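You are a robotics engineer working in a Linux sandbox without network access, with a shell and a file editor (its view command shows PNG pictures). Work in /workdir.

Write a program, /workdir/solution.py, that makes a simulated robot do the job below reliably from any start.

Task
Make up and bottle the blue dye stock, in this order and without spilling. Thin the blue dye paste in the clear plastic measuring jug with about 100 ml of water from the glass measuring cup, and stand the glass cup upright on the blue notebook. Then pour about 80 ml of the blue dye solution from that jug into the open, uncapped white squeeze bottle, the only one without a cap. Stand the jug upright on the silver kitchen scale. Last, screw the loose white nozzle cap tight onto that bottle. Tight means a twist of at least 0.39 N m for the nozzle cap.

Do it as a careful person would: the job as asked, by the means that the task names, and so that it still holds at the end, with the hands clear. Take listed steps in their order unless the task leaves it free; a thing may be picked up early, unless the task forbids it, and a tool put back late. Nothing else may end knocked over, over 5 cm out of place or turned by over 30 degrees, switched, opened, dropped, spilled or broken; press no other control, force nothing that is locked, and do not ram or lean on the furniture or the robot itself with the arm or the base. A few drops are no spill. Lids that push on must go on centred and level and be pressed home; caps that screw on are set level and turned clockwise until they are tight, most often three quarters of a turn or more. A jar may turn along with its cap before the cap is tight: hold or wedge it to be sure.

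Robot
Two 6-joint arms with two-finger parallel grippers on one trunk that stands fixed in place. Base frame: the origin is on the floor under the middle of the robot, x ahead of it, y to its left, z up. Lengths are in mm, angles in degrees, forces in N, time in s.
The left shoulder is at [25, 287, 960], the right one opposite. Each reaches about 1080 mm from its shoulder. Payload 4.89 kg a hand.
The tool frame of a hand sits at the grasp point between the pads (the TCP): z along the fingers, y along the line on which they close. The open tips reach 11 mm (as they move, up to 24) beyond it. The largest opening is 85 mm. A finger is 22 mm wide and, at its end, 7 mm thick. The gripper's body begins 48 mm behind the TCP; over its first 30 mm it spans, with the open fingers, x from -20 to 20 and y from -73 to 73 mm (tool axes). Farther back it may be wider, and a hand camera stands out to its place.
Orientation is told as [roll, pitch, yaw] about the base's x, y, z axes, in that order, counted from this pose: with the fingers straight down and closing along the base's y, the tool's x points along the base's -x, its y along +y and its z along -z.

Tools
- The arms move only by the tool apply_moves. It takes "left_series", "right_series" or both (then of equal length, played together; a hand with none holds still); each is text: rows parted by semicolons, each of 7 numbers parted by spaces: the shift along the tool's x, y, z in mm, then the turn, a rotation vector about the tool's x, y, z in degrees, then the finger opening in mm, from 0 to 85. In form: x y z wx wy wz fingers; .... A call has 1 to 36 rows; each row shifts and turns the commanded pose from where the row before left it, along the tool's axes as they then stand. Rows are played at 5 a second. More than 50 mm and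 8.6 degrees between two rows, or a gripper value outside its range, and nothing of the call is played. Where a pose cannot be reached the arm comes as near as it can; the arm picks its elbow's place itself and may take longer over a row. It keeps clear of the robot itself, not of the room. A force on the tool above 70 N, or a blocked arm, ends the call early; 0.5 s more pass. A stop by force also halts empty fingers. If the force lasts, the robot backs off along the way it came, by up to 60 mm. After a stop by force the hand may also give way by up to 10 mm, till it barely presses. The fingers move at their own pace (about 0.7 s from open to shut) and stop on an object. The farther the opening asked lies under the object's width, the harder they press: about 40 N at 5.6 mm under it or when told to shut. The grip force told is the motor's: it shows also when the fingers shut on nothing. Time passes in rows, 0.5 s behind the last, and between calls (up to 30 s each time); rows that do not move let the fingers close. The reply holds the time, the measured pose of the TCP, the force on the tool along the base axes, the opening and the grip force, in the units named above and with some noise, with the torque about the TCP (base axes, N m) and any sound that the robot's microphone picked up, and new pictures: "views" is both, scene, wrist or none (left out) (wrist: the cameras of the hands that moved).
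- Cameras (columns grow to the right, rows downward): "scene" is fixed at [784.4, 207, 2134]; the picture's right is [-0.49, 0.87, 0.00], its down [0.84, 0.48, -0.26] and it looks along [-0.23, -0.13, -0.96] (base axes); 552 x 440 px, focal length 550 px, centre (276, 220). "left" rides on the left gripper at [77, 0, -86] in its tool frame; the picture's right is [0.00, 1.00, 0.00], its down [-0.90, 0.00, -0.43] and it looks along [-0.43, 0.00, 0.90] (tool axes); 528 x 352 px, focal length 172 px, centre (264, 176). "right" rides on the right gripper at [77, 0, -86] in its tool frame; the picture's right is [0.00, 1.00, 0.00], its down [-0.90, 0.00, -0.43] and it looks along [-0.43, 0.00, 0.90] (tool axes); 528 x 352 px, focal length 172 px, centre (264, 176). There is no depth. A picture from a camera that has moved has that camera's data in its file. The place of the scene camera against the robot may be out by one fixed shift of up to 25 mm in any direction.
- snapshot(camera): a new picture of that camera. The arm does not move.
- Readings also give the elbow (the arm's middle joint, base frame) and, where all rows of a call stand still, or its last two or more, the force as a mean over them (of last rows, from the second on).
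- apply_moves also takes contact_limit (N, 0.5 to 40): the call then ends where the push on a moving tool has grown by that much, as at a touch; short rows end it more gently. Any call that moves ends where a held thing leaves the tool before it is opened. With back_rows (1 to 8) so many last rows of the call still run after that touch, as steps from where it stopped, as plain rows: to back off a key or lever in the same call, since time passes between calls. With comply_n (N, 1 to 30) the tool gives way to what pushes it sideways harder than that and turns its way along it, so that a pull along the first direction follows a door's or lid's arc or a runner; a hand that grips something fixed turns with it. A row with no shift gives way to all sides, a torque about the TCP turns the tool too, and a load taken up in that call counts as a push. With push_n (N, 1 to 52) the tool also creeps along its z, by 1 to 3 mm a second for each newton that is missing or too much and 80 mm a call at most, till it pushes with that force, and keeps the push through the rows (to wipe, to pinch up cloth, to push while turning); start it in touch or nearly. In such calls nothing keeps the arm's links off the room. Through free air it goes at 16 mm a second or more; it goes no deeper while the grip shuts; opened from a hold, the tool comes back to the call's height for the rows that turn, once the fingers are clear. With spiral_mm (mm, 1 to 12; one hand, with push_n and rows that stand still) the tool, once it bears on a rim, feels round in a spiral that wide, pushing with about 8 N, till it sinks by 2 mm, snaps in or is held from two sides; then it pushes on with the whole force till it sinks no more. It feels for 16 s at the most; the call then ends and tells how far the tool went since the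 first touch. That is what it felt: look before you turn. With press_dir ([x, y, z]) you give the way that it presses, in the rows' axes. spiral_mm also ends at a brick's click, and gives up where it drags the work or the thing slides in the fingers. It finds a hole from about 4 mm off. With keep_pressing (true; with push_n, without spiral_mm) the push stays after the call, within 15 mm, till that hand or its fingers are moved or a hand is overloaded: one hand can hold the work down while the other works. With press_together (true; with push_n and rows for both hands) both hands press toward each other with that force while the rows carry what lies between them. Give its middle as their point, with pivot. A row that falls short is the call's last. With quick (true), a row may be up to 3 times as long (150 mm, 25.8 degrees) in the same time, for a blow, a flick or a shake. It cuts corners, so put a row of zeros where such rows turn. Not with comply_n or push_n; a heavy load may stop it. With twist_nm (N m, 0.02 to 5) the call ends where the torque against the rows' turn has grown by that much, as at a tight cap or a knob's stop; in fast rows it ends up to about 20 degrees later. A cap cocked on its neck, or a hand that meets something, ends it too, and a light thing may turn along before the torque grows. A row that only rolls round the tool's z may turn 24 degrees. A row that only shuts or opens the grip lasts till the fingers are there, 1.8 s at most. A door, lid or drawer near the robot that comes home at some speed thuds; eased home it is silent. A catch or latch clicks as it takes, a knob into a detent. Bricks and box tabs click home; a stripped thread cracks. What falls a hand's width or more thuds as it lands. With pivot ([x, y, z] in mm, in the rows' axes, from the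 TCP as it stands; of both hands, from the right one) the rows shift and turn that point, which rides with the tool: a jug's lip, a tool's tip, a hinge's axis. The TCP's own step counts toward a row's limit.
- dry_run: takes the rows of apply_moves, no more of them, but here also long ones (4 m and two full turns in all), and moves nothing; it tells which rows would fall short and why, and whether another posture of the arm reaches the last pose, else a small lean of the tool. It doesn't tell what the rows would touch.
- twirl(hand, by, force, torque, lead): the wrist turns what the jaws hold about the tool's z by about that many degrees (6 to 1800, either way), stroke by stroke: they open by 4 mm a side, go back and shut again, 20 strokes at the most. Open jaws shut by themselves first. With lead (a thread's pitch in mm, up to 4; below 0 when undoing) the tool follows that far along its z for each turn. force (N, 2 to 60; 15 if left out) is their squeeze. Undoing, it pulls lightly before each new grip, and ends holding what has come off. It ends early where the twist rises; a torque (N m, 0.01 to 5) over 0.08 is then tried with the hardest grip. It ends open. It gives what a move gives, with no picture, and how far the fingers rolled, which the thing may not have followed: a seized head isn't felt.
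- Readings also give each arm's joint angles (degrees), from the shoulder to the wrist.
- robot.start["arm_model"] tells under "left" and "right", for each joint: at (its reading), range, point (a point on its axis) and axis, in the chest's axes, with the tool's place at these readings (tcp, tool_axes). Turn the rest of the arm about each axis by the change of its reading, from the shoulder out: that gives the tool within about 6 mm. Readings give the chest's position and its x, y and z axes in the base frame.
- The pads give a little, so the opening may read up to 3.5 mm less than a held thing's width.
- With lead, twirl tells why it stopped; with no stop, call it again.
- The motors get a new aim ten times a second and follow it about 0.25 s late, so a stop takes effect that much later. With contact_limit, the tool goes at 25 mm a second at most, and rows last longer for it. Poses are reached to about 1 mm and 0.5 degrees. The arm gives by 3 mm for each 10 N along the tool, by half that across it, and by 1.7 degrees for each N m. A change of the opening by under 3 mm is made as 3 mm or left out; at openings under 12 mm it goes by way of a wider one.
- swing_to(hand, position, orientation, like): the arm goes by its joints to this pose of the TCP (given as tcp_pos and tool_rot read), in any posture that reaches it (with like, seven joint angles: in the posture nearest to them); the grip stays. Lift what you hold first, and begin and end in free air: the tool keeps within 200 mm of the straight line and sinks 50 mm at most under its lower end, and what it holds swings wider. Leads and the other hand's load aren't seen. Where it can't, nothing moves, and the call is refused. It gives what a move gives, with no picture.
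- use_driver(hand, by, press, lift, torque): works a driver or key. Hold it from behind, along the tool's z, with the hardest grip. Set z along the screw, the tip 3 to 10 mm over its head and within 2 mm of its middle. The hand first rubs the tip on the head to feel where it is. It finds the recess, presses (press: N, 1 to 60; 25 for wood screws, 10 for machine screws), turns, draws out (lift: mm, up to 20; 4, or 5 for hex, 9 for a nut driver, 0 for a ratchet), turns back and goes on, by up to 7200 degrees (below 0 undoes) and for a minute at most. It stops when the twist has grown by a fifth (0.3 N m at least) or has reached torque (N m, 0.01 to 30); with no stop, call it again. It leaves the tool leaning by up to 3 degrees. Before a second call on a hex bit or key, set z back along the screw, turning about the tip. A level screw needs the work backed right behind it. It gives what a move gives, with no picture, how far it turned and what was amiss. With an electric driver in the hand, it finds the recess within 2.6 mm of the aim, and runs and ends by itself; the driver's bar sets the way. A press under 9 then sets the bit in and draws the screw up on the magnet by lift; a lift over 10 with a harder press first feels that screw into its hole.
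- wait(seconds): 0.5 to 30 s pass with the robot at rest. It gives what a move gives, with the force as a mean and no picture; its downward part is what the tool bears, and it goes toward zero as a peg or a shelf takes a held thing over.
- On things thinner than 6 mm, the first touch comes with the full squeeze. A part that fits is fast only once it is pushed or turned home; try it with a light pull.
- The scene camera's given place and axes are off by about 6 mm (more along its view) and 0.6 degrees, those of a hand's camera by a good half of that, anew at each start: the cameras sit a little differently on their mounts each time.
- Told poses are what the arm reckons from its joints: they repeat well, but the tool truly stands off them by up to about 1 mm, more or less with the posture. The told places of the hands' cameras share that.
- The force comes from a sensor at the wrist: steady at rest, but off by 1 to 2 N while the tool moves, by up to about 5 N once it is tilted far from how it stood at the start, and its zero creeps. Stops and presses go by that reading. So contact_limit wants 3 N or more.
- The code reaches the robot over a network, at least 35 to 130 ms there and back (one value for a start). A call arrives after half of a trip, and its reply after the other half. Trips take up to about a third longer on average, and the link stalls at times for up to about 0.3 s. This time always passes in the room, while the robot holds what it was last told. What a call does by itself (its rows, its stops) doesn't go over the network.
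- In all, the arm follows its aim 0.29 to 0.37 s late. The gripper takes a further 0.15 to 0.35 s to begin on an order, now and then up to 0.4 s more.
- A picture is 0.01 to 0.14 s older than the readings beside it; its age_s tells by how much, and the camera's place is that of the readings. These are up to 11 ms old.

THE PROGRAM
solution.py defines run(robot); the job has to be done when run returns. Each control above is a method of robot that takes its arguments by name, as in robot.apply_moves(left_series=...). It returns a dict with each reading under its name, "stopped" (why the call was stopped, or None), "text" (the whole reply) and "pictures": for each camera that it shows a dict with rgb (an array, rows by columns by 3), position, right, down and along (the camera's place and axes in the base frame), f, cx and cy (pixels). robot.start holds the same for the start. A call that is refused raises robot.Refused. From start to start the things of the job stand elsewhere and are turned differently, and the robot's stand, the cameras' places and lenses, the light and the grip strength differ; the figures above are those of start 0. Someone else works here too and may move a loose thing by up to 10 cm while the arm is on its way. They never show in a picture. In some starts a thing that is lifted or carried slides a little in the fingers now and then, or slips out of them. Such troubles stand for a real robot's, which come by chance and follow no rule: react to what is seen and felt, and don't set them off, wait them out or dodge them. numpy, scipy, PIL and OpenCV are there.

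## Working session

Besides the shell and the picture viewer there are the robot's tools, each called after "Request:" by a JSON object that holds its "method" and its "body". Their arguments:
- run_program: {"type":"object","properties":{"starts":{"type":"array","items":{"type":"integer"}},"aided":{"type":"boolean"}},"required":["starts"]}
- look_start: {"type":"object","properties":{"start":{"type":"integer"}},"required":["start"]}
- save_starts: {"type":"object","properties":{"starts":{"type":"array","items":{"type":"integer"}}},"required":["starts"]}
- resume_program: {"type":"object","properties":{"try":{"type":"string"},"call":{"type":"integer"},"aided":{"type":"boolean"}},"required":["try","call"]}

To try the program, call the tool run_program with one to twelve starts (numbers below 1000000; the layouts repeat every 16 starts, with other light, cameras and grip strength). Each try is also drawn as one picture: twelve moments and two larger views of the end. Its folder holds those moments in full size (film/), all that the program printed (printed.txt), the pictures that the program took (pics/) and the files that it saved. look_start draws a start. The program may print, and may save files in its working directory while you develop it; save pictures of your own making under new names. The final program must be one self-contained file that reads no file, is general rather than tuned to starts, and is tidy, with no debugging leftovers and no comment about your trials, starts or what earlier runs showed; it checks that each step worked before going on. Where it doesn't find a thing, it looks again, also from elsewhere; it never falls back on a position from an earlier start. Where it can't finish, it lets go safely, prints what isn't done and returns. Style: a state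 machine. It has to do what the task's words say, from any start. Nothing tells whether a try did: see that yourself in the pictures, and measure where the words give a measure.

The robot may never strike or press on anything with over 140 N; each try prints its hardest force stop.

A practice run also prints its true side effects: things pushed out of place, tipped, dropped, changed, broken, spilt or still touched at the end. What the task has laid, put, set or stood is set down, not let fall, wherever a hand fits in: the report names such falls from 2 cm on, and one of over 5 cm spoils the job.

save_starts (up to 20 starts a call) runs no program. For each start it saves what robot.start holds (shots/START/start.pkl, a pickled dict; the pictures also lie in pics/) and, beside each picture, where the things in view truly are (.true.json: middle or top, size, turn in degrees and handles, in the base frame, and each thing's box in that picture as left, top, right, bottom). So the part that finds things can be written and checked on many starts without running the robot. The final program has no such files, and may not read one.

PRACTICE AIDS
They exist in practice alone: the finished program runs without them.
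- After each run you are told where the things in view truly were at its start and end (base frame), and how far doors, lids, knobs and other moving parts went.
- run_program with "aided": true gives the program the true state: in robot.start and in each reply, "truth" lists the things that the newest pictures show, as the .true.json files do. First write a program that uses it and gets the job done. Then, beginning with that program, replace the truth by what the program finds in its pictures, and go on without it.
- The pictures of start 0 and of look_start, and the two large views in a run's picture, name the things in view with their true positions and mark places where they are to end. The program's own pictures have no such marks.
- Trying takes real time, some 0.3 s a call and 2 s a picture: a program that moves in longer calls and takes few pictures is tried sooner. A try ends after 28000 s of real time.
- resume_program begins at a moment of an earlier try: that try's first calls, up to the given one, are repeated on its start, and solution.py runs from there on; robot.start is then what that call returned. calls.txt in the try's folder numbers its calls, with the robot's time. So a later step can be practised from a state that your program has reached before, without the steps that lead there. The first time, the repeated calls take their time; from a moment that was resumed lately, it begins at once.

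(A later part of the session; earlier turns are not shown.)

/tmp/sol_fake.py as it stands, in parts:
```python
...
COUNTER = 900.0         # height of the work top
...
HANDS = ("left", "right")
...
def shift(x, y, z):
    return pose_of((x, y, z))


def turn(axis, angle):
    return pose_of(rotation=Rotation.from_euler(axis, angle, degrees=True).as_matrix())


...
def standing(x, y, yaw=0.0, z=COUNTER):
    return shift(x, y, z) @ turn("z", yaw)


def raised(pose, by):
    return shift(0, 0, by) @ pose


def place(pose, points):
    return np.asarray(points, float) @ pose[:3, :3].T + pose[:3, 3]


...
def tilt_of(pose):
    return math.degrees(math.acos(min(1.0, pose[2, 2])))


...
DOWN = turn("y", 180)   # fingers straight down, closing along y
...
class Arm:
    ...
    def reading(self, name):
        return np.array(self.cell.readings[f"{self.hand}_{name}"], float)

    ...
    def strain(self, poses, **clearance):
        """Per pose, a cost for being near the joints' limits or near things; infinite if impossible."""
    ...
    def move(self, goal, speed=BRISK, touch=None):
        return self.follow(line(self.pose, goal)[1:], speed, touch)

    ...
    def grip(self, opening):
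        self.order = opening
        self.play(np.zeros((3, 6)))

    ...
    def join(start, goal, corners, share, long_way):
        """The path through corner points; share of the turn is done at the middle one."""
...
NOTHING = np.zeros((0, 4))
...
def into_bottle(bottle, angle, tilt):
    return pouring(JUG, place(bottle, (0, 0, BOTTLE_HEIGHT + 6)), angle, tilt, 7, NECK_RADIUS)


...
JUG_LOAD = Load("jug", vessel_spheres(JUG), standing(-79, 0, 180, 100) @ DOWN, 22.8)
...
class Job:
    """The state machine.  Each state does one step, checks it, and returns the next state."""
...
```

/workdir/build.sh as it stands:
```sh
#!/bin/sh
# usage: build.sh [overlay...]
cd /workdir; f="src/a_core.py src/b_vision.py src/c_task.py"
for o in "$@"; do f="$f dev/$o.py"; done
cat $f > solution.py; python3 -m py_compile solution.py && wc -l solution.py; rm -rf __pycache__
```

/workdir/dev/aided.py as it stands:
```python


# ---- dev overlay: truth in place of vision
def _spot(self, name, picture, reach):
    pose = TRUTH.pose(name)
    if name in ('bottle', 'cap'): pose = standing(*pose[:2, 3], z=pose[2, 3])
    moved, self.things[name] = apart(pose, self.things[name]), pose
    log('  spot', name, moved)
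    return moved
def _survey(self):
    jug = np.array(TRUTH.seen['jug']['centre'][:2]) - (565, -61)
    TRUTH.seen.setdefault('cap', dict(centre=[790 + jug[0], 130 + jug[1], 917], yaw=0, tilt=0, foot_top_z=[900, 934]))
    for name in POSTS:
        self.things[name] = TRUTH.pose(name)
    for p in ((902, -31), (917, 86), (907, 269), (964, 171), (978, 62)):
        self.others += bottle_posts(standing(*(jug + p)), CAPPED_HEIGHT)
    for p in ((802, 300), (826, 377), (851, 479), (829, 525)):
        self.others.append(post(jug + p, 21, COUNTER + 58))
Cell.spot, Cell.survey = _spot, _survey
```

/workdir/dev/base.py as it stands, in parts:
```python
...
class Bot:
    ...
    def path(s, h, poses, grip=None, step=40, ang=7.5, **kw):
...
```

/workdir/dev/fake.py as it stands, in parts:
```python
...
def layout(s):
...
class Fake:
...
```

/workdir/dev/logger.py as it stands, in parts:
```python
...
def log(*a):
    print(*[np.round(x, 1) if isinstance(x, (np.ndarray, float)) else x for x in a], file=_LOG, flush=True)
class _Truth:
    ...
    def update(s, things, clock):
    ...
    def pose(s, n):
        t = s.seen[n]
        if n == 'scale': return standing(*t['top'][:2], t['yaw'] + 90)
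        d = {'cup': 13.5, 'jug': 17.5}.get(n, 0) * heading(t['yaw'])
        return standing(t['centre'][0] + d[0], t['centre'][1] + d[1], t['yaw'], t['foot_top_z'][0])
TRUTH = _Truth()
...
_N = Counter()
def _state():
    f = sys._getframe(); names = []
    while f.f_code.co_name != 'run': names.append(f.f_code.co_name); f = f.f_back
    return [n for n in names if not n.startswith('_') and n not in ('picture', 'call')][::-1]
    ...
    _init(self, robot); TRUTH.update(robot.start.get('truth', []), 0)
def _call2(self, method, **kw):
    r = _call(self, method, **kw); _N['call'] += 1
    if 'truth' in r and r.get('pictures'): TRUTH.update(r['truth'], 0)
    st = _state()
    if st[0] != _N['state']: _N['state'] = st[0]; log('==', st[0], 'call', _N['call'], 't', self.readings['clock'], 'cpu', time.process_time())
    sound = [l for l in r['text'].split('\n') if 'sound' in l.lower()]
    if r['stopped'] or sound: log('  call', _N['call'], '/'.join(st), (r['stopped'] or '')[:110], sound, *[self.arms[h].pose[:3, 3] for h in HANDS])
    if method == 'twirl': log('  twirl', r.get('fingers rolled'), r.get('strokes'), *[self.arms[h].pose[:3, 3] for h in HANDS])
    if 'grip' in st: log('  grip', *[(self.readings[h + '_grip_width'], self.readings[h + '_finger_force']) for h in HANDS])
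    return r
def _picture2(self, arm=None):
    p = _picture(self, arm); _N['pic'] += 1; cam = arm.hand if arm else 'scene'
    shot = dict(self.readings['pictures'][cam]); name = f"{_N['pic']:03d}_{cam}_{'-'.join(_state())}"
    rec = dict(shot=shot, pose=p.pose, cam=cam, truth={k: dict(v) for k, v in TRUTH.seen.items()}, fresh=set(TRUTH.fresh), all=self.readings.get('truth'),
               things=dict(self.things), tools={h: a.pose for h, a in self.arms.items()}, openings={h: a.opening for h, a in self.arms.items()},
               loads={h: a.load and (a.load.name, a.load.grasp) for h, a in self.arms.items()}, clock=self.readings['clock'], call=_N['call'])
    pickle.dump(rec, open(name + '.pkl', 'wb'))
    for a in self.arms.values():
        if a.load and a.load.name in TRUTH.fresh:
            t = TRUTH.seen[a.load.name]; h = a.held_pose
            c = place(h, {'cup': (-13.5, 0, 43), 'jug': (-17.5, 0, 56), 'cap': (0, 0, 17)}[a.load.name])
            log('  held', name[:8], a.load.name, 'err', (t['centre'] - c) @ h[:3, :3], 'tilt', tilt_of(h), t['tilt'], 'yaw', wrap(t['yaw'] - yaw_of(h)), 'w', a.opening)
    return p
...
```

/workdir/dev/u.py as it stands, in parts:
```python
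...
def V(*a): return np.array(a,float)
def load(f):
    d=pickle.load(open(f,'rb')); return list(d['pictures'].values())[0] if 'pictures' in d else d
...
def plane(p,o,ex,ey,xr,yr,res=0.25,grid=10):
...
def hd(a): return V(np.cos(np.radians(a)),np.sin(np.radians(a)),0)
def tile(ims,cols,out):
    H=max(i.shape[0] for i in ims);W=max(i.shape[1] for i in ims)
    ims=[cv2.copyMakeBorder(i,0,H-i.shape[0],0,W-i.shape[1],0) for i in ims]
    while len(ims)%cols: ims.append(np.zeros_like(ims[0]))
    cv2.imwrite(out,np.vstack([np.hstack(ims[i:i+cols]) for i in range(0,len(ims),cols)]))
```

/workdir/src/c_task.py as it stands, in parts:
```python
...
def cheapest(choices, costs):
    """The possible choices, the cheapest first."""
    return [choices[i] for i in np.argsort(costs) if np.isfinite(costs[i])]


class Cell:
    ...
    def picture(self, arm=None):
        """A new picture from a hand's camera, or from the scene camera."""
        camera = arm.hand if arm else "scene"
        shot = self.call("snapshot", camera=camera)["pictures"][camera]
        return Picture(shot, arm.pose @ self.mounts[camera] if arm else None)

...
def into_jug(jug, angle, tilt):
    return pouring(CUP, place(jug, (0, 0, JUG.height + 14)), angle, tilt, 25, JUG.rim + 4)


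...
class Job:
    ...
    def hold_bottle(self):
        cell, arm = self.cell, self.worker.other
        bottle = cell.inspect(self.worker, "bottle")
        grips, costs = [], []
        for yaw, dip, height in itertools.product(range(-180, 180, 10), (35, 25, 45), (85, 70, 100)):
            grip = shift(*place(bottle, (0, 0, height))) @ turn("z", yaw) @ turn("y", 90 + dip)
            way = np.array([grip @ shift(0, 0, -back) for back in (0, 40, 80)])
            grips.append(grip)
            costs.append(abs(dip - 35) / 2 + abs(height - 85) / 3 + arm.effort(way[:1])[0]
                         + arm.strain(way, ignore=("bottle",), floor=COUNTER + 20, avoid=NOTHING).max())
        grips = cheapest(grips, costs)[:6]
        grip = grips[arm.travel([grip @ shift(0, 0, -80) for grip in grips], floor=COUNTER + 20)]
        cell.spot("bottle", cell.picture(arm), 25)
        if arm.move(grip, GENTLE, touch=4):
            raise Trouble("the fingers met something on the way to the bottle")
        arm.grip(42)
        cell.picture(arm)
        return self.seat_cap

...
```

```bash
cd /workdir && cat > /tmp/feas.py <<'E'
import sys; sys.path.insert(0,'dev'); sys.argv=['x']
from fake import *
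for s in range(16):
    T,O,off=layout(s); r=Fake(s); job=Job(r); c=job.cell; c.things.update(T); c.others+=O
    c.things['cup']=standing(*T['notebook'][:2,3],0,913)
    out=[]
    for hand in ('right',):
      arm=c.arms[hand]
      for pitch in (0,20,40,55):
        G=shift(-79-pitch/8,0,100+pitch/20)@turn('y',-pitch)@turn('z',180)@DOWN
        L=JUG_LOAD._replace(grasp=G)
        pick=arm.strain(np.array([T['jug']@G@shift(0,0,-b) for b in (0,30,60)]),opening=50,ignore=('jug',),avoid=NOTHING,floor=COUNTER).max()
        A=np.arange(-180,180,10); row=''
        for a in A:
            P=np.array([into_bottle(T['bottle'],a,t)@G for t in (48,58,68,78)]+[raised(into_bottle(T['bottle'],a,38)@G,25)])
            k=arm.strain(P,load=L,ignore=('jug','bottle'),avoid=NOTHING).max()
            row+='.' if not np.isfinite(k) else str(min(9,int(k/10)))
        print(s,T['bottle'][:2,3].round(),hand,pitch,'pick',round(pick,0),row[:9],row[9:18],row[18:27],row[27:])
E
python3 /tmp/feas.py
```

```text
0 [718.  93.] right 0 pick 0.0 321111111 2........ ......... .......23
0 [718.  93.] right 20 pick 0.0 ......... ......... ......... .........
0 [718.  93.] right 40 pick inf ......... ......... ......... .........
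0 [718.  93.] right 55 pick inf ......... ......... ......... .........
1 [707.  78.] right 0 pick 0.0 000000000 2........ ......... ......100
1 [707.  78.] right 20 pick 0.0 ......... ......... ......... .........
1 [707.  78.] right 40 pick inf ......... ......... ......... .........
1 [707.  78.] right 55 pick inf ......... ......... ......... .........
2 [740. 165.] right 0 pick 0.0 ......... ......... ......... .........
2 [740. 165.] right 20 pick 0.0 ......... ......... ......... .........
2 [740. 165.] right 40 pick inf ......... ......... ......... .........
2 [740. 165.] right 55 pick inf ......... ......... ......... .........
3 [668. 205.] right 0 pick 0.0 ......... ......... ......... .........
3 [668. 205.] right 20 pick 11.0 ......... ......... ......... .........
3 [668. 205.] right 40 pick inf ......... ......... ......... .........
3 [668. 205.] right 55 pick inf ......... ......... ......... .........
4 [749. 115.] right 0 pick 0.0 ......... ......... ......... .........
4 [749. 115.] right 20 pick 0.0 ......... ......... ......... .........
4 [749. 115.] right 40 pick inf ......... ......... ......... .........
4 [749. 115.] right 55 pick inf ......... ......... ......... .........
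5 [727. 131.] right 0 pick 0.0 ......... ......... ......... .........
5 [727. 131.] right 20 pick 0.0 ......... ......... ......... .........
5 [727. 131.] right 40 pick inf ......... ......... ......... .........
5 [727. 131.] right 55 pick inf ......... ......... ......... .........
6 [790. 142.] right 0 pick 0.0 ......... ......... ......... .........
6 [790. 142.] right 20 pick inf ......... ......... ......... .........
6 [790. 142.] right 40 pick inf ......... ......... ......... .........
6 [790. 142.] right 55 pick inf ......... ......... ......... .........
7 [721.  25.] right 0 pick 0.0 000000001 3.3...... ......... .....2100
7 [721.  25.] right 20 pick 0.0 ......... ......... ......... .........
7 [721.  25.] right 40 pick inf ......... ......... ......... .........
7 [721.  25.] right 55 pick inf ......... ......... ......... .........
8 [755.  26.] right 0 pick 0.0 000000001 3........ ......... .....2100
8 [755.  26.] right 20 pick 0.0 ......... ......... ......... .........
8 [755.  26.] right 40 pick inf ......... ......... ......... .........
8 [755.  26.] right 55 pick inf ......... ......... ......... .........
9 [742.  96.] right 0 pick 0.0 ......... ......... ......... .........
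9 [742.  96.] right 20 pick 0.0 ......... ......... ......... .........
9 [742.  96.] right 40 pick inf ......... ......... ......... .........
9 [742.  96.] right 55 pick inf ......... ......... ......... .........
10 [720.  86.] right 0 pick 0.0 221000011 2........ ......... ......222
10 [720.  86.] right 20 pick 0.0 ......... ......... ......... .........
10 [720.  86.] right 40 pick inf ......... ......... ......... .........
10 [720.  86.] right 55 pick inf ......... ......... ......... .........
11 [762.  67.] right 0 pick 0.0 ......... ......... ......... .........
11 [762.  67.] right 20 pick 0.0 ......... ......... ......... .........
11 [762.  67.] right 40 pick inf ......... ......... ......... .........
11 [762.  67.] right 55 pick inf ......... ......... ......... .........
12 [799.  54.] right 0 pick 0.0 ......... ......... ......... .........
12 [799.  54.] right 20 pick 0.0 ......... ......... ......... .........
12 [799.  54.] right 40 pick inf ......... ......... ......... .........
12 [799.  54.] right 55 pick inf ......... ......... ......... .........
13 [769.  96.] right 0 pick 0.0 ......... ......... ......... .........
13 [769.  96.] right 20 pick 0.0 ......... ......... ......... .........
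13 [769.  96.] right 40 pick inf ......... ......... ......... .........
13 [769.  96.] right 55 pick inf ......... ......... ......... .........
14 [728.  50.] right 0 pick 0.0 210000001 2........ ......... .....3112
14 [728.  50.] right 20 pick 0.0 ......... ......... ......... .........
14 [728.  50.] right 40 pick inf ......... ......... ......... .........
14 [728.  50.] right 55 pick inf ......... ......... ......... .........
15 [759.  16.] right 0 pick 0.0 000000001 3........ ......... .....2100
15 [759.  16.] right 20 pick 0.0 ......... ......... ......... .........
15 [759.  16.] right 40 pick inf ......... ......... ......... .........
15 [759.  16.] right 55 pick inf ......... ......... ......... .........
```

```bash
cd /workdir && python3 - <<'E'
import sys; sys.path.insert(0,'dev')
from u import *
jy=-149; jug=V(565,-61,900)+17.5*hd(jy)
ims=[plane(load(f'runs/004_start0/{n}.pkl'),jug,hd(jy),(0,0,1),(-110,75),(-5,125),0.25) for n in ('jug0','jug1')]
tile(ims,2,'dev/a.png')
E
```

```text
(no output)
```

View /workdir/dev/a.png

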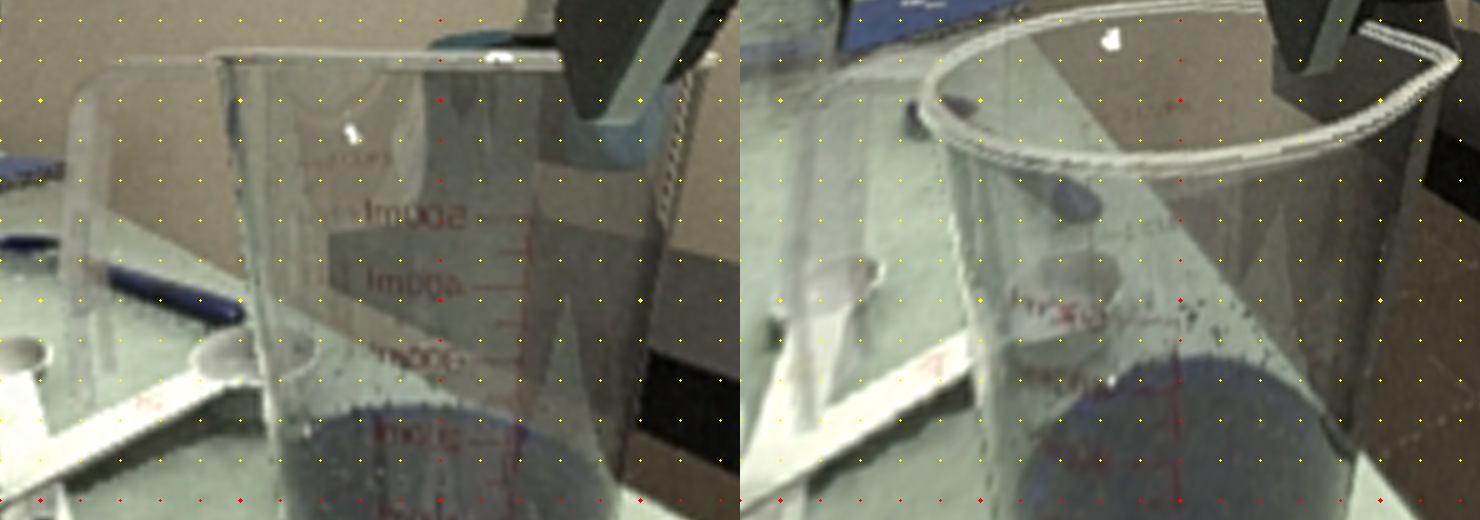

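Request:
{"method": "run_program", "body": {"starts": [0,1,7,10,15,16], "aided": true}}

```text
start 0: the program ran to its end; ended at 338 s after 134 calls; force stops 0; side effects: none; picture: runs/007_start0/film.png
truly, at the start (base frame, mm): glass measuring cup middle [675.0, 285.0, 943.0], turned -177.0 degrees; plastic measuring jug middle [565.0, -61.0, 956.0], turned -149.0 degrees; notebook middle [606.0, 467.0, 906.0], turned 51.0 degrees; squeeze bottle middle [718.0, 93.0, 981.0], turned -86.0 degrees; kitchen scale pan top [648.0, -360.0, 918.0], turned -90.0 degrees
truly, at the end (base frame, mm): glass measuring cup middle [599.0, 478.0, 956.0], turned -61.0 degrees; plastic measuring jug middle [666.0, -360.0, 974.0], turned -180.0 degrees; notebook middle [606.0, 467.0, 906.0], turned 51.0 degrees; squeeze bottle middle [718.0, 93.0, 981.0], turned -86.0 degrees; kitchen scale pan top [648.0, -360.0, 918.0], turned -90.0 degrees; kitchen scale tare button middle [544.0, -415.0, 919.0], slid to -0.0 (shut 0.0, open 2.0); kitchen scale middle [630.0, -360.0, 909.0], turned -90.0 degrees; blue-handled spoon middle [562.0, 155.0, 906.0], turned 73.0 degrees
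truly, parts that move: eighth-teaspoon measure turns from -70 (shut) to 70 (open) degrees: -0 at the start, -0 to -0 on the way, 0 at the end; kitchen scale tare button slides from 0 (shut) to 2 (open) mm: -0 at the start, -0 to -0 on the way, -0 at the end; near side box flap turns from -178 (shut) to 20 (open) degrees: 0 at the start, 0 to 0 on the way, 0 at the end; upper box flap turns from -30 (shut) to 168 (open) degrees: 0 at the start, 0 to 0 on the way, 0 at the end; spoon ring turns from -40 (shut) to 40 (open) degrees: -0 at the start, -0.5 to -0 on the way, -0.5 at the end

start 1: the program ran to its end; ended at 30 s after 15 calls; force stops 0; side effects: glass measuring cup was let fall 4 cm into its place; picture: runs/007_start1/film.png
truly, at the start (base frame, mm): glass measuring cup middle [695.0, 223.0, 943.0], turned 52.0 degrees; plastic measuring jug middle [565.0, -111.0, 956.0], turned -149.0 degrees; notebook middle [624.0, 473.0, 906.0], turned 87.0 degrees; squeeze bottle middle [707.0, 78.0, 981.0], turned -23.0 degrees; kitchen scale pan top [648.0, -410.0, 918.0], turned -90.0 degrees; blue-handled spoon middle [562.0, 105.0, 906.0], turned 73.0 degrees
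truly, at the end (base frame, mm): glass measuring cup middle [656.0, 144.0, 943.0], turned 49.0 degrees; plastic measuring jug middle [565.0, -111.0, 956.0], turned -149.0 degrees; notebook middle [624.0, 473.0, 906.0], turned 87.0 degrees; squeeze bottle middle [707.0, 78.0, 981.0], turned -23.0 degrees; tarnished spoon middle [707.0, -247.0, 905.0], turned 98.0 degrees; narrow powder spatula middle [741.0, -220.0, 904.0], turned -87.0 degrees; blue-handled spoon middle [562.0, 105.0, 906.0], turned 73.0 degrees; paper towel middle [757.0, -240.0, 900.0], its own corners [[669.0, -156.0, 900.0], [696.0, -345.0, 900.0], [845.0, -323.0, 900.0], [818.0, -135.0, 900.0]], 100% lying open; half-teaspoon measure middle [711.0, -113.0, 902.0], turned 40.0 degrees; wide powder spatula middle [768.0, -226.0, 904.0], turned -85.0 degrees; spoon ring middle [653.0, -58.0, 912.0], turned to -0.0 degrees (shut -40.0, open 40.0); ringed tablespoon measure middle [598.0, -56.0, 905.0], turned 166.0 degrees; kitchen scale middle [630.0, -410.0, 909.0], turned -90.0 degrees; nozzle cap middle [790.0, 80.0, 917.0], turned -90.0 degrees; teaspoon measure middle [632.0, -35.0, 902.0], turned 97.0 degrees; dye jar lid middle [802.0, 250.0, 951.0], turned -34.0 degrees
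truly, parts that move: eighth-teaspoon measure turns from -70 (shut) to 70 (open) degrees: -0 at the start, -0 to -0 on the way, -0 at the end; kitchen scale tare button slides from 0 (shut) to 2 (open) mm: -0 at the start, -0 to -0 on the way, -0 at the end; near side box flap turns from -178 (shut) to 20 (open) degrees: 0 at the start, 0 to 0 on the way, 0 at the end; spoon ring turns from -40 (shut) to 40 (open) degrees: -0 at the start, -0 to -0 on the way, -0 at the end
pour_water: the cup slipped out of the left hand

start 7: the program ran to its end; ended at 343 s after 137 calls; force stops 0; side effects: none; picture: runs/007_start7/film.png
truly, at the start (base frame, mm): glass measuring cup middle [741.0, 159.0, 943.0], turned -112.0 degrees; plastic measuring jug middle [615.0, -161.0, 956.0], turned -149.0 degrees; notebook middle [680.0, 380.0, 906.0], turned -90.0 degrees; squeeze bottle middle [721.0, 25.0, 981.0], turned 7.0 degrees; kitchen scale pan top [698.0, -460.0, 918.0], turned -90.0 degrees; ringed tablespoon measure middle [648.0, -106.0, 905.0], turned 166.0 degrees; blue-handled spoon middle [612.0, 55.0, 906.0], turned 73.0 degrees
truly, at the end (base frame, mm): glass measuring cup middle [686.0, 369.0, 956.0], turned 120.0 degrees; plastic measuring jug middle [713.0, -469.0, 974.0], turned 150.0 degrees; notebook middle [680.0, 380.0, 906.0], turned -90.0 degrees; squeeze bottle middle [720.0, 25.0, 981.0], turned 6.0 degrees; kitchen scale tare button middle [594.0, -515.0, 919.0], slid to -0.0 (shut 0.0, open 2.0); kitchen scale middle [680.0, -460.0, 909.0], turned -90.0 degrees
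truly, parts that move: eighth-teaspoon measure turns from -70 (shut) to 70 (open) degrees: -0 at the start, -0 to -0 on the way, -0 at the end; kitchen scale tare button slides from 0 (shut) to 2 (open) mm: -0 at the start, -0 to -0 on the way, -0 at the end; near side box flap turns from -178 (shut) to 20 (open) degrees: 0 at the start, 0 to 0 on the way, 0 at the end; spoon ring turns from -40 (shut) to 40 (open) degrees: -0 at the start, -0.1 to -0 on the way, -0.1 at the end

start 10: the program ran to its end; ended at 400 s after 138 calls; force stops 0; side effects: none; picture: runs/007_start10/film.png
truly, at the start (base frame, mm): glass measuring cup middle [654.0, 324.0, 943.0], turned -18.0 degrees; plastic measuring jug middle [565.0, -61.0, 956.0], turned -149.0 degrees; notebook middle [588.0, 584.0, 906.0], turned -177.0 degrees; squeeze bottle middle [720.0, 86.0, 981.0], turned -109.0 degrees; kitchen scale pan top [648.0, -360.0, 918.0], turned -90.0 degrees; blue-handled spoon middle [562.0, 155.0, 906.0], turned 73.0 degrees
truly, at the end (base frame, mm): glass measuring cup middle [579.0, 594.0, 956.0], turned -45.0 degrees; plastic measuring jug middle [666.0, -359.0, 974.0], turned 179.0 degrees; notebook middle [588.0, 584.0, 906.0], turned -177.0 degrees; squeeze bottle middle [719.0, 85.0, 981.0], turned -115.0 degrees; kitchen scale pan top [648.0, -360.0, 918.0], turned -90.0 degrees; kitchen scale tare button middle [544.0, -415.0, 919.0], slid to -0.0 (shut 0.0, open 2.0); kitchen scale middle [630.0, -360.0, 909.0], turned -90.0 degrees; blue-handled spoon middle [562.0, 155.0, 906.0], turned 73.0 degrees
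truly, parts that move: eighth-teaspoon measure turns from -70 (shut) to 70 (open) degrees: -0 at the start, -0 to -0 on the way, -0 at the end; kitchen scale tare button slides from 0 (shut) to 2 (open) mm: -0 at the start, -0 to -0 on the way, -0 at the end; near side box flap turns from -178 (shut) to 20 (open) degrees: 0 at the start, 0 to 0 on the way, 0 at the end; spoon ring turns from -40 (shut) to 40 (open) degrees: -0 at the start, -0.1 to -0 on the way, -0.1 at the end; far side box flap turns from -20 (shut) to 185 (open) degrees: -0 at the start, -0 to -0 on the way, -0 at the end

start 15: the program ran to its end; ended at 387 s after 137 calls; force stops 0; side effects: none; picture: runs/007_start15/film.png
truly, at the start (base frame, mm): glass measuring cup middle [726.0, 159.0, 943.0], turned 96.0 degrees; plastic measuring jug middle [615.0, -111.0, 956.0], turned -149.0 degrees; notebook middle [680.0, 430.0, 906.0], turned -90.0 degrees; squeeze bottle middle [759.0, 16.0, 981.0], turned -13.0 degrees; kitchen scale pan top [698.0, -410.0, 918.0], turned -90.0 degrees; blue-handled spoon middle [612.0, 105.0, 906.0], turned 73.0 degrees
truly, at the end (base frame, mm): glass measuring cup middle [689.0, 420.0, 956.0], turned 135.0 degrees; plastic measuring jug middle [716.0, -409.0, 974.0], turned -180.0 degrees; notebook middle [680.0, 430.0, 906.0], turned -90.0 degrees; squeeze bottle middle [758.0, 14.0, 981.0], turned -7.0 degrees; kitchen scale pan top [698.0, -410.0, 918.0], turned -90.0 degrees; kitchen scale tare button middle [594.0, -465.0, 919.0], slid to -0.0 (shut 0.0, open 2.0); kitchen scale middle [680.0, -410.0, 909.0], turned -90.0 degrees
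truly, parts that move: eighth-teaspoon measure turns from -70 (shut) to 70 (open) degrees: -0 at the start, -0 to -0 on the way, -0 at the end; kitchen scale tare button slides from 0 (shut) to 2 (open) mm: -0 at the start, -0 to -0 on the way, -0 at the end; near side box flap turns from -178 (shut) to 20 (open) degrees: 0 at the start, 0 to 0 on the way, 0 at the end; spoon ring turns from -40 (shut) to 40 (open) degrees: -0 at the start, -0.1 to -0 on the way, -0.1 at the end

start 16: the program ran to its end; ended at 381 s after 139 calls; force stops 0; side effects: none; picture: runs/007_start16/film.png
truly, at the start (base frame, mm): glass measuring cup middle [675.0, 285.0, 943.0], turned -177.0 degrees; plastic measuring jug middle [565.0, -61.0, 956.0], turned -149.0 degrees; notebook middle [606.0, 467.0, 906.0], turned 51.0 degrees; squeeze bottle middle [718.0, 93.0, 981.0], turned -86.0 degrees; kitchen scale pan top [648.0, -360.0, 918.0], turned -90.0 degrees; blue-handled spoon middle [562.0, 155.0, 906.0], turned 73.0 degrees; ringed tablespoon measure middle [598.0, -6.0, 905.0], turned 166.0 degrees
truly, at the end (base frame, mm): glass measuring cup middle [616.0, 465.0, 956.0], turned -74.0 degrees; plastic measuring jug middle [666.0, -360.0, 974.0], turned 180.0 degrees; notebook middle [606.0, 467.0, 906.0], turned 51.0 degrees; squeeze bottle middle [719.0, 93.0, 981.0], turned -85.0 degrees; kitchen scale pan top [648.0, -360.0, 918.0], turned -90.0 degrees; kitchen scale tare button middle [544.0, -415.0, 919.0], slid to -0.0 (shut 0.0, open 2.0); kitchen scale middle [630.0, -360.0, 909.0], turned -90.0 degrees; blue-handled spoon middle [562.0, 155.0, 906.0], turned 73.0 degrees
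truly, parts that move: eighth-teaspoon measure turns from -70 (shut) to 70 (open) degrees: -0 at the start, -0 to -0 on the way, -0 at the end; kitchen scale tare button slides from 0 (shut) to 2 (open) mm: -0 at the start, -0 to -0 on the way, -0 at the end; near side box flap turns from -178 (shut) to 20 (open) degrees: 0 at the start, 0 to 0 on the way, 0 at the end; spoon ring turns from -40 (shut) to 40 (open) degrees: -0 at the start, -0.1 to -0 on the way, -0.1 at the end
```

```bash
cd /workdir; cat runs/007_start1/log.txt | cut -c1-230; tail -5 runs/007_start1/calls.txt | cut -c1-300; echo; cat runs/007_start0/log.txt | cut -c1-200
```

```text
== plan_water call 1 t 3.4 cpu 0.7
  spot jug 0.0
  spot cup 0.0
== take_cup call 7 t 19.6 cpu 4.0
  spot cup 0.0
  grip (78.3, 32.9) (85.2, 0.1)
== pour_water call 13 t 27.3 cpu 4.1
  held 004_left cup err [ 0.5 -0.2  0.2] tilt 0.1 0 yaw -0.1 w 78.3
  held 005_righ cup err [ 0.5 -0.2  0.2] tilt 0.1 0 yaw -0.1 w 78.3
  spot jug 0.0
  call 15 pour_water/travel/follow/play stopped in row 9 (left hand): the held thing left the tool; the commanded pose is now the measured one [] [ 638.9  135.7 1044.4] [ 606.7 -218.4  984.7]
end cpu 4.2 calls 15 pics 5
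11 25.2 s apply_moves
12 27.3 s apply_moves
13 27.3 s snapshot
14 27.4 s snapshot
15 29.8 s apply_moves

== plan_water call 1 t 3.7 cpu 1.7
  spot jug 0.0
  spot cup 0.0
== take_cup call 7 t 28.6 cpu 9.1
  spot cup 0.0
  grip (78.7, 39.8) (85.2, 0.2)
== pour_water call 12 t 35.2 cpu 9.2
  held 004_left cup err [ 0.   0.3 -1.4] tilt 0.1 0 yaw -0.7 w 78.7
  held 005_righ cup err [ 0.   0.3 -0.4] tilt 0.1 0 yaw -0.7 w 78.7
  spot jug 0.0
  held 006_left cup err [ 0.8 -0.4 -0.9] tilt 21.8 22 yaw -1.1 w 78.7
  held 007_righ cup err [ 0.8 -0.4 -0.9] tilt 21.8 22 yaw -1.1 w 78.7
  spot jug 0.0
  held 008_righ cup err [ 0.3  0.1 -1.3] tilt 29.3 29 yaw -1.0 w 78.7
  held 009_righ cup err [ 1.1 -0.4 -0.6] tilt 35.9 36 yaw -0.2 w 78.7
  held 010_righ cup err [ 0.8 -0.4 -1.4] tilt 43.0 43 yaw -0.8 w 78.7
  held 011_righ cup err [ 0.7 -0.5 -0.9] tilt 49.9 50 yaw -1.1 w 78.7
  held 012_righ cup err [ 1.2 -0.8 -0.9] tilt 57.0 56 yaw -0.7 w 78.7
  held 013_righ cup err [ 1.7 -0.4 -0.9] tilt 64.0 63 yaw -0.8 w 78.7
  held 014_left cup err [ 1.7 -0.4 -0.9] tilt 64.0 63 yaw -0.8 w 78.7
  held 015_righ cup err [ 0.3 -0.1 -1. ] tilt 22.4 22 yaw -0.3 w 78.7
== stand_cup call 39 t 86.6 cpu 9.7
  held 016_left cup err [ 0.7 -1.  -1.6] tilt 0.1 1 yaw -0.7 w 78.7
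  spot notebook 0.0
  call 42 stand_cup/set_down/move/follow/play stopped in row 10 (left hand): the force on the tool changed by as much as was asked; the commanded pose now l [] [605.  467.3 982.2] [ 607.6 -169.5  984.
  grip (85.2, 0.0) (85.2, 0.2)
== plan_dye call 46 t 100.6 cpu 9.8
  spot bottle 0.0
== take_jug call 50 t 113.5 cpu 12.5
  spot jug 0.0
  grip (85.2, 0.0) (49.9, 0.0)
  spot jug 0.0
  grip (85.2, 0.0) (22.8, 39.6)
== pour_dye call 58 t 123.5 cpu 12.6
  held 021_righ jug err [0.4 0.5 0.9] tilt 0.0 0 yaw 0.0 w 22.8
  held 022_left jug err [0.4 0.5 0.9] tilt 0.0 0 yaw 0.0 w 22.8
  spot bottle 0.0
  plan right [ 838.   162.3 1164.8] none cpu 0.0
  held 023_left jug err [0.2 0.8 0.6] tilt 38.0 38 yaw 0.0 w 22.8
  spot bottle 0.0
  held 024_righ jug err [0.4 0.2 1.5] tilt 45.8 46 yaw 0.0 w 22.8
  held 025_left jug err [0.4 0.2 1.5] tilt 45.8 46 yaw 0.0 w 22.8
  held 026_left jug err [0.1 0.5 0.4] tilt 48.0 48 yaw 0.0 w 22.8
  held 027_left jug err [0.4 0.5 0.4] tilt 50.0 50 yaw 0.0 w 22.8
  held 028_left jug err [0.1 0.2 0.3] tilt 52.0 52 yaw -0.5 w 22.8
  held 029_left jug err [0.6 0.6 0.7] tilt 54.2 54 yaw 0.3 w 22.8
  held 030_left jug err [-0.1  0.1  0.9] tilt 55.6 56 yaw 0.3 w 22.8
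  held 031_left jug err [-0.1 -0.1  0.5] tilt 57.9 58 yaw -0.3 w 22.8
  held 032_left jug err [ 0.7 -0.   0.4] tilt 60.3 60 yaw -0.3 w 22.8
  held 033_left jug err [ 0.6 -0.2  0.7] tilt 61.9 62 yaw 0.4 w 22.8
  held 034_left jug err [0.2 0.1 0.9] tilt 64.3 64 yaw -0.4 w 22.8
  held 035_left jug err [ 0.1 -0.1  0.4] tilt 65.9 66 yaw -0.6 w 22.8
  held 036_left jug err [ 0.7 -0.3  0.8] tilt 68.0 68 yaw -0.6 w 22.8
  held 037_left jug err [ 0.6 -0.3  0.8] tilt 68.0 68 yaw -0.6 w 22.8
  held 038_righ jug err [ 0.6 -0.3  0.8] tilt 68.0 68 yaw -0.6 w 22.8
  held 039_left jug err [0.5 0.7 0.4] tilt 46.0 46 yaw 0.0 w 22.8
== stand_jug call 93 t 180.8 cpu 14.5
  held 040_righ jug err [-0.3  0.8  0.1] tilt 0.2 0 yaw 0.1 w 22.8
  spot scale 0.0
  call 96 stand_jug/set_down/move/follow/play stopped in row 12 (right hand): the force on the tool changed by as much as was asked; the commanded pose now  [] [ 664.8  186.1 1068.6] [ 727.2 -359.7 10
  grip (85.2, 0.0) (49.9, 0.0)
  grip (85.2, 0.0) (85.2, 0.0)
== take_cap call 103 t 201.3 cpu 14.7
  spot cap 0.0
  grip (58.3, 0.1) (85.2, 0.0)
  spot cap 0.0
  grip (37.7, 38.8) (85.2, 0.1)
  held 045_left cap err [-0.2 -0.1 -0.3] tilt 0.4 1 yaw -90.6 w 37.7
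== hold_bottle call 112 t 222.5 cpu 15.5
  held 046_left cap err [-0.2 -0.3  0.2] tilt 0.3 0 yaw -90.0 w 37.7
  spot bottle 0.0
  plan right [ 675.9   42.8 1030.9] none cpu 0.0
  plan right [ 667.8   50.9 1030.9] none cpu 0.0
  plan right [ 661.2   60.2 1030.9] none cpu 0.0
  held 047_righ cap err [-0.2 -0.3  0.2] tilt 0.3 0 yaw -90.1 w 37.7
  spot bottle 0.0
  grip (37.7, 39.1) (49.2, 38.8)
  held 048_righ cap err [-0.2 -0.1  0.3] tilt 0.4 0 yaw -90.0 w 37.7
== seat_cap call 119 t 234.0 cpu 16.0
  held 049_left cap err [-0.2 -0.1  0.3] tilt 0.4 0 yaw -90.0 w 37.7
  spot bottle 0.0
  held 050_left cap err [-0.3 -0.4  0.2] tilt 0.1 0 yaw -90.3 w 37.7
  call 124 seat_cap/move/follow/play stopped in row 19 (left hand): the force on the tool changed by as much as was asked; the commanded pose now l [] [ 717.6   92.9 1079.9] [717.5  92.7 984.5]
  held 051_left cap err [-0.6 -0.3 -0.3] tilt 0.4 0 yaw -90.3 w 37.7
== tighten_cap call 126 t 322.8 cpu 16.2
  call 126 tighten_cap the twist at the wrist rose to the torque asked for [] [ 718.3   92.5 1080.3] [717.7  92.7 984.5]
  twirl 426.0 5 [ 718.3   92.5 1080.3] [717.7  92.7 984.5]
== clear_hands call 127 t 324.1 cpu 16.2
  grip (85.2, 0.2) (49.2, 38.6)
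  grip (85.2, 0.1) (85.2, 0.0)
end cpu 16.3 calls 134 pics 53
```

```bash
cd /workdir && for s in 7 10 15 16; do echo "--- $s"; grep -v "^==\|spot .* 0.0$\|grip" runs/007_start$s/log.txt | cut -c1-110 | awk '/held/{k=$3" "$5$6$7$8; if(n[$3]++%4) next} {print}'; done
```

```text
--- 7
  held 004_left cup err [ 0.2  0.1 -0.8] tilt 0.4 1 yaw -0.9 w 78.5
  held 008_righ cup err [ 0.  -0.2 -1. ] tilt 28.8 29 yaw -0.4 w 78.5
  held 012_righ cup err [ 0.1  0.6 -1.6] tilt 56.8 57 yaw -0.6 w 78.5
  plan left [ 680.  380. 1026.] 63 cpu 3.4
  held 016_left cup err [ 0.2 -0.2 -0.7] tilt 0.4 0 yaw -0.1 w 78.5
  call 44 stand_cup/set_down/move/follow/play stopped in row 11 (left hand): the force on the tool changed by 
  spot bottle 1.0
  held 021_righ jug err [-0.8 -0.5  0. ] tilt 0.3 0 yaw 0.0 w 22.8
  held 025_left jug err [-0.3 -0.8 -0.1] tilt 45.9 46 yaw -0.3 w 22.8
  held 029_left jug err [-0.8 -1.1  0.2] tilt 54.2 54 yaw -0.5 w 22.8
  held 033_left jug err [-0.9 -0.8  0.7] tilt 61.8 62 yaw -0.6 w 22.8
  held 037_left jug err [-0.6 -0.3  0.2] tilt 68.0 68 yaw -0.8 w 22.8
  call 100 stand_jug/set_down/move/follow/play stopped in row 12 (right hand): the force on the tool changed b
  held 045_left cap err [ 0.1 -0.4  1. ] tilt 0.1 1 yaw -89.9 w 37.6
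  held 049_left cap err [-0.2  0.8  0.8] tilt 0.4 1 yaw -89.9 w 37.6
  call 127 seat_cap/move/follow/play stopped in row 20 (left hand): the force on the tool changed by as much a
  call 129 tighten_cap the twist at the wrist rose to the torque asked for [] [ 720.4   25.2 1074.6] [720.   2
  twirl 428.0 6 [ 720.4   25.2 1074.6] [720.   25.3 985.4]
end cpu 40.9 calls 137 pics 53
--- 10
  held 004_left cup err [ 0.   0.1 -0.7] tilt 0.4 0 yaw -0.4 w 78.3
  held 008_righ cup err [ 0.2 -0.2 -0.1] tilt 29.2 29 yaw 0.0 w 78.3
  held 012_righ cup err [-0.7 -0.5 -0.2] tilt 56.9 57 yaw 0.0 w 78.3
  held 016_left cup err [ 0.2  0.6 -1.4] tilt 0.2 0 yaw -0.2 w 78.3
  call 43 stand_cup/set_down/move/follow/play stopped in row 11 (left hand): the force on the tool changed by 
  held 021_righ jug err [ 0.1 -0.8  0.1] tilt 0.3 1 yaw 0.0 w 22.9
  plan right [ 840.   155.3 1164.8] none cpu 0.0
  held 025_left jug err [-0.2 -0.6  0.9] tilt 45.9 45 yaw -0.7 w 22.9
  held 029_left jug err [-0.8 -0.   0.7] tilt 53.7 53 yaw -0.8 w 22.9
  held 033_left jug err [-0.5 -0.3  1.1] tilt 62.2 62 yaw -0.6 w 22.9
  held 037_left jug err [-0.6 -0.2  0.3] tilt 67.5 67 yaw -1.5 w 22.9
  call 99 stand_jug/set_down/move/follow/play stopped in row 11 (right hand): the force on the tool changed by
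  held 045_left cap err [ 0.2  0.3 -0.8] tilt 0.1 0 yaw -90.3 w 37.6
  plan right [ 677.9   35.8 1030.9] none cpu 0.0
  plan right [ 669.8   43.9 1030.9] none cpu 0.0
  plan right [ 663.2   53.2 1030.9] none cpu 0.0
  held 049_left cap err [-0.5  0.3  0.1] tilt 0.2 0 yaw -90.0 w 37.6
  spot bottle 1.0
  call 127 seat_cap/move/follow/play stopped in row 19 (left hand): the force on the tool changed by as much a
  twirl 313.0 7 [ 719.8   85.9 1079.5] [720.3  85.9 985.2]
  call 130 tighten_cap the twist at the wrist rose to the torque asked for [] [ 719.7   85.6 1079.7] [720.4  8
  twirl 119.0 4 [ 719.7   85.6 1079.7] [720.4  85.9 985.2]
end cpu 50.2 calls 138 pics 53
--- 15
  held 004_left cup err [-0.5 -0.2  0.1] tilt 0.2 0 yaw -0.2 w 78.3
  held 008_righ cup err [ 0.6  0.4 -0.1] tilt 29.2 29 yaw 0.0 w 78.3
  held 012_righ cup err [ 0.3  0.6 -0.8] tilt 57.1 57 yaw 0.0 w 78.3
  plan left [ 680.  430. 1026.] 63 cpu 3.5
  held 016_left cup err [ 0.4  0.3 -0.8] tilt 0.4 0 yaw 0.0 w 78.3
  call 43 stand_cup/set_down/move/follow/play stopped in row 11 (left hand): the force on the tool changed by 
  held 021_righ jug err [-1.1 -0.6 -0.2] tilt 0.2 0 yaw -0.3 w 22.7
  plan right [ 879.    85.3 1164.8] none cpu 0.0
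  held 025_left jug err [-0.9 -0.8  0.4] tilt 46.0 46 yaw -0.3 w 22.7
  held 029_left jug err [-0.5 -0.4 -0.2] tilt 53.8 54 yaw -0.3 w 22.7
  held 033_left jug err [-0.1  0.1  0. ] tilt 62.2 63 yaw 0.4 w 22.7
  held 037_left jug err [ 0.1 -0.7  0.1] tilt 67.8 68 yaw 0.3 w 22.7
  call 97 stand_jug/set_down/move/follow/play stopped in row 11 (right hand): the force on the tool changed by
  held 045_left cap err [ 0.3 -0.4 -1. ] tilt 0.3 1 yaw -89.8 w 38.1
  plan right [ 716.9  -34.2 1030.9] none cpu 0.0
  plan right [ 708.8  -26.1 1030.9] none cpu 0.0
  plan right [ 702.2  -16.8 1030.9] none cpu 0.0
  plan right [ 697.4   -6.4 1030.9] none cpu 0.0
  plan right [ 694.5    4.6 1030.9] none cpu 0.0
  held 049_left cap err [ 0.2 -0.3 -0.9] tilt 0.3 0 yaw -90.1 w 38.1
  spot bottle 1.0
  call 126 seat_cap/move/follow/play stopped in row 19 (left hand): the force on the tool changed by as much a
  twirl 440.0 6 [ 759.    16.4 1071.9] [758.8  15.7 984.7]
  call 129 tighten_cap the twist at the wrist rose to the torque asked for [] [ 759.3   16.2 1073.1] [758.8  1
  twirl 0.0 2 [ 759.3   16.2 1073.1] [758.8  15.7 984.8]
end cpu 33.8 calls 137 pics 53
--- 16
  held 004_left cup err [0.9 0.1 0.4] tilt 0.2 1 yaw -0.4 w 78.7
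  held 008_righ cup err [ 0.2 -0.6  0. ] tilt 28.6 28 yaw -0.0 w 78.7
  held 012_righ cup err [10.7  1.1 -1.9] tilt 57.0 43 yaw -2.0 w 78.4
  held 016_left cup err [10.6  1.1 -2.1] tilt 0.2 15 yaw -1.9 w 78.4
  call 42 stand_cup/set_down/move/follow/play stopped in row 10 (left hand): the force on the tool changed by 
  spot jug 3.7
  held 021_righ jug err [0.1 0.6 0.5] tilt 0.2 0 yaw 0.0 w 22.7
  plan right [ 838.   162.3 1164.8] none cpu 0.0
  held 025_left jug err [0.4 0.1 0.2] tilt 46.0 46 yaw 0.2 w 22.7
  held 029_left jug err [-0.3  0.6  0.5] tilt 53.8 54 yaw 0.1 w 22.7
  held 033_left jug err [-0.3 -0.   0.9] tilt 62.1 62 yaw 0.4 w 22.7
  held 037_left jug err [0.3 0.1 0.5] tilt 68.2 68 yaw 0.6 w 22.7
  call 98 stand_jug/set_down/move/follow/play stopped in row 13 (right hand): the force on the tool changed by
  held 045_left cap err [-0.1  1.   0.6] tilt 0.5 1 yaw -90.3 w 37.6
  plan right [ 675.9   42.8 1030.9] none cpu 0.0
  plan right [ 667.8   50.9 1030.9] none cpu 0.0
  plan right [ 661.2   60.2 1030.9] none cpu 0.0
  held 049_left cap err [-0.3  1.   0. ] tilt 0.1 0 yaw -89.8 w 37.6
  call 128 seat_cap/move/follow/play stopped in row 19 (left hand): the force on the tool changed by as much a
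  twirl 292.0 6 [ 719.    93.3 1079. ] [718.1  92.8 984.5]
  call 131 tighten_cap the twist at the wrist rose to the torque asked for [] [ 718.8   93.3 1078.7] [718.1  9
  twirl 137.0 4 [ 718.8   93.3 1078.7] [718.1  92.8 984.5]
end cpu 30.3 calls 139 pics 53
```

```bash
cd /workdir && grep "held.*cup\|grip" runs/007_start16/log.txt | head -16 | cut -c1-110; python3 - <<'E'
import pickle,glob
for s in (0,7,10,15,16):
    f=sorted(glob.glob(f'runs/007_start{s}/*.pkl'))[-1]; d=pickle.load(open(f,'rb')); print(s,d['truth']['cap'],d['fresh'])
E
ls runs/007_start0/*.pkl | xargs -n1 basename | tr '\n' ' '; du -sh runs; df -h /workdir | tail -1
```

```text
  grip (78.7, 29.6) (85.1, 0.1)
  held 004_left cup err [0.9 0.1 0.4] tilt 0.2 1 yaw -0.4 w 78.7
  held 005_righ cup err [0.9 0.1 0.4] tilt 0.2 1 yaw -0.4 w 78.7
  held 006_left cup err [ 0.8 -0.9 -0.4] tilt 22.3 22 yaw -0.0 w 78.7
  held 007_righ cup err [ 0.8 -0.9 -0.4] tilt 22.3 22 yaw -0.0 w 78.7
  held 008_righ cup err [ 0.2 -0.6  0. ] tilt 28.6 28 yaw -0.0 w 78.7
  held 009_righ cup err [-0.  -0.6  0.2] tilt 36.3 36 yaw -1.0 w 78.7
  held 010_righ cup err [ 0.2 -0.7  0.5] tilt 43.0 42 yaw -0.9 w 78.7
  held 011_righ cup err [ 0.8 -0.4  0.1] tilt 49.9 49 yaw -1.1 w 78.7
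  held 012_righ cup err [10.7  1.1 -1.9] tilt 57.0 43 yaw -2.0 w 78.4
  held 013_righ cup err [10.3  1.6 -2.1] tilt 64.1 50 yaw -1.9 w 78.4
  held 014_left cup err [10.3  1.6 -2.1] tilt 64.1 50 yaw -1.9 w 78.4
  held 015_righ cup err [10.9  1.1 -1.6] tilt 22.0 8 yaw -1.1 w 78.4
  held 016_left cup err [10.6  1.1 -2.1] tilt 0.2 15 yaw -1.9 w 78.4
  grip (85.1, 0.0) (85.1, 0.0)
  grip (85.1, 0.0) (50.4, 0.1)
0 {'name': 'nozzle cap', 'centre': [718.0, 93.0, 1068.0], 'size': [38.0, 38.0, 34.0], 'yaw': 153.0, 'tilt': 0, 'foot_top_z': [1051.0, 1085.0]} {'cup', 'cap', 'notebook', 'jug', 'bottle', 'scale'}
7 {'name': 'nozzle cap', 'centre': [720.0, 25.0, 1068.0], 'size': [38.0, 38.0, 34.0], 'yaw': 119.0, 'tilt': 0, 'foot_top_z': [1051.0, 1085.0]} {'cup', 'cap', 'notebook', 'jug', 'bottle'}
10 {'name': 'nozzle cap', 'centre': [719.0, 85.0, 1068.0], 'size': [38.0, 38.0, 34.0], 'yaw': 145.0, 'tilt': 0, 'foot_top_z': [1051.0, 1085.0]} {'cup', 'cap', 'notebook', 'jug', 'scale', 'bottle'}
15 {'name': 'nozzle cap', 'centre': [758.0, 14.0, 1068.0], 'size': [38.0, 38.0, 34.0], 'yaw': -160.0, 'tilt': 0, 'foot_top_z': [1051.0, 1085.0]} {'cup', 'cap', 'notebook', 'jug', 'scale', 'bottle'}
16 {'name': 'nozzle cap', 'centre': [719.0, 93.0, 1068.0], 'size': [38.0, 38.0, 34.0], 'yaw': 157.0, 'tilt': 0, 'foot_top_z': [1051.0, 1085.0]} {'cup', 'cap', 'notebook', 'jug', 'scale', 'bottle'}
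001_right_plan_water-inspect.pkl 002_left_plan_water-inspect.pkl 003_left_take_cup-take.pkl 004_left_pour_water.pkl 005_right_pour_water.pkl 006_left_pour_water.pkl 007_right_pour_water.pkl 008_right_pour_water.pkl 009_right_pour_water.pkl 010_right_pour_water.pkl 011_right_pour_water.pkl 012_right_pour_water.pkl 013_right_pour_water.pkl 014_left_pour_water.pkl 015_right_pour_water.pkl 016_left_stand_cup.pkl 017_left_stand_cup.pkl 018_left_plan_dye-inspect.pkl 019_right_take_jug-inspect.pkl 020_right_take_jug-take.pkl 021_right_pour_dye.pkl 022_left_pour_dye.pkl 023_left_pour_dye.pkl 024_right_pour_dye.pkl 025_left_pour_dye.pkl 026_left_pour_dye.pkl 027_left_pour_dye.pkl 028_left_pour_dye.pkl 029_left_pour_dye.pkl 030_left_pour_dye.pkl 031_left_pour_dye.pkl 032_left_pour_dye.pkl 033_left_pour_dye.pkl 034_left_pour_dye.pkl 035_left_pour_dye.pkl 036_left_pour_dye.pkl 037_left_pour_dye.pkl 038_right_pour_dye.pkl 039_left_pour_dye.pkl 040_right_stand_jug.pkl 041_right_stand_jug.pkl 042_scene_stand_jug.pkl 043_left_take_cap-inspect.pkl 044_left_take_cap-take.pkl 045_left_take_cap.pkl 046_left_hold_bottle-inspect.pkl 047_right_hold_bottle.pkl 048_right_hold_bottle.pkl 049_left_seat_cap.pkl 050_left_seat_cap.pkl 051_left_seat_cap.pkl 052_left_clear_hands.pkl 053_right_clear_hands.pkl 423M	runs
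/dev/vda        252G  1.8G   80G   3% /
```

```bash
cd /workdir && python3 - <<'E'
s=open('dev/logger.py').read()
s=s.replace("""    if 'truth' in r and r.get('pictures'): TRUTH.update(r['truth'], 0)
""","""    if 'truth' in r: TRUTH.update(r['truth'], 0); _watch(self)
""")
a=s.index("    for a in self.arms.values():\n        if a.load and a.load.name in TRUTH.fresh"); b=s.index("    return p\ndef _plan2")
s=s[:a]+s[b:]
s=s.replace("def _call2(",'''_LAST = {}
def _watch(self):
    held = {a.load.name: a for a in self.arms.values() if a.load}
    for n in TRUTH.fresh:
        t = TRUTH.seen[n]
        if n in held:
            a = held[n]; h = a.held_pose
            c = place(h, {'cup': (-13.5, 0, 43), 'jug': (-17.5, 0, 56), 'cap': (0, 0, 17), 'bottle': (0, 0, 81)}[n])
            v = np.r_[(t['centre'] - c) @ h[:3, :3], t['tilt'] - tilt_of(h)]; k = n + ' held'
            if norm(v - _LAST.get(k, 0)) > 2.5:
                log('  HELD call', _N['call'], n, 'err', v, 'tilt', tilt_of(h), 'z', h[2, 3], 'w', a.opening, 'F', a.reading('wrist_force'), list(a.reading('wrist_torque'))); _LAST[k] = v
            _LAST.pop(n, None)
        else:
            v = np.r_[t.get('centre', t.get('top')), t.get('tilt', 0)]; _LAST.pop(n + ' held', None)
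            if n in _LAST and norm(v - _LAST[n]) > 2.5: log('  MOVED call', _N['call'], '/'.join(_state()), n, _LAST[n], '->', v, t['yaw'])
            if n not in _LAST or norm(v - _LAST[n]) > 2.5: _LAST[n] = v
def _call2(''')
s=s.replace("    if 'grip' in st: log('  grip', *[(self.readings[h + '_grip_width'], self.readings[h + '_finger_force']) for h in HANDS])",
"    if 'grip' in st and max(self.readings[h + '_finger_force'] for h in HANDS) > 5: log('  grip', *[(self.readings[h + '_grip_width'], self.readings[h + '_finger_force']) for h in HANDS])")
open('dev/logger.py','w').write(s)
s=open('dev/aided.py').read()
s=s.replace("    log('  spot', name, moved)\n","    if moved > 2: log('  spot', name, moved)\n")
s+='''
def _jobrun(self):
    state, n = self.survey, 0
    while state and n < 5:
        try: state = state()
        except Trouble as trouble:
            n += 1; log('TROUBLE', state.__name__, trouble); arm = self.worker
            name = 'cup' if state.__name__ in ('take_cup', 'pour_water', 'stand_cup') else 'jug' if state.__name__ in ('take_jug', 'pour_dye', 'stand_jug') else 'cap'
            if isinstance(trouble, Dropped) or state.__name__.startswith('take'):
                self.cell.picture(arm); arm.grip(85); arm.move(raised(arm.pose, 40)); self.cell.picture(arm); self.things[name] = TRUTH.pose(name); log('  now', TRUTH.seen[name])
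                if TRUTH.seen[name]['tilt'] > 10: return
                state = {'cup': self.plan_water, 'jug': self.take_jug, 'cap': self.take_cap}[name]
            else: return
Job.run = _jobrun
'''
open('dev/aided.py','w').write(s)
s=open('src/c_task.py').read()
s=s.replace("        grips = cheapest(grips, costs)[:6]\n","        grips = cheapest(grips, costs)[:20]\n")
open('src/c_task.py','w').write(s)
E
./build.sh logger aided
```

```text
1010 solution.py
```

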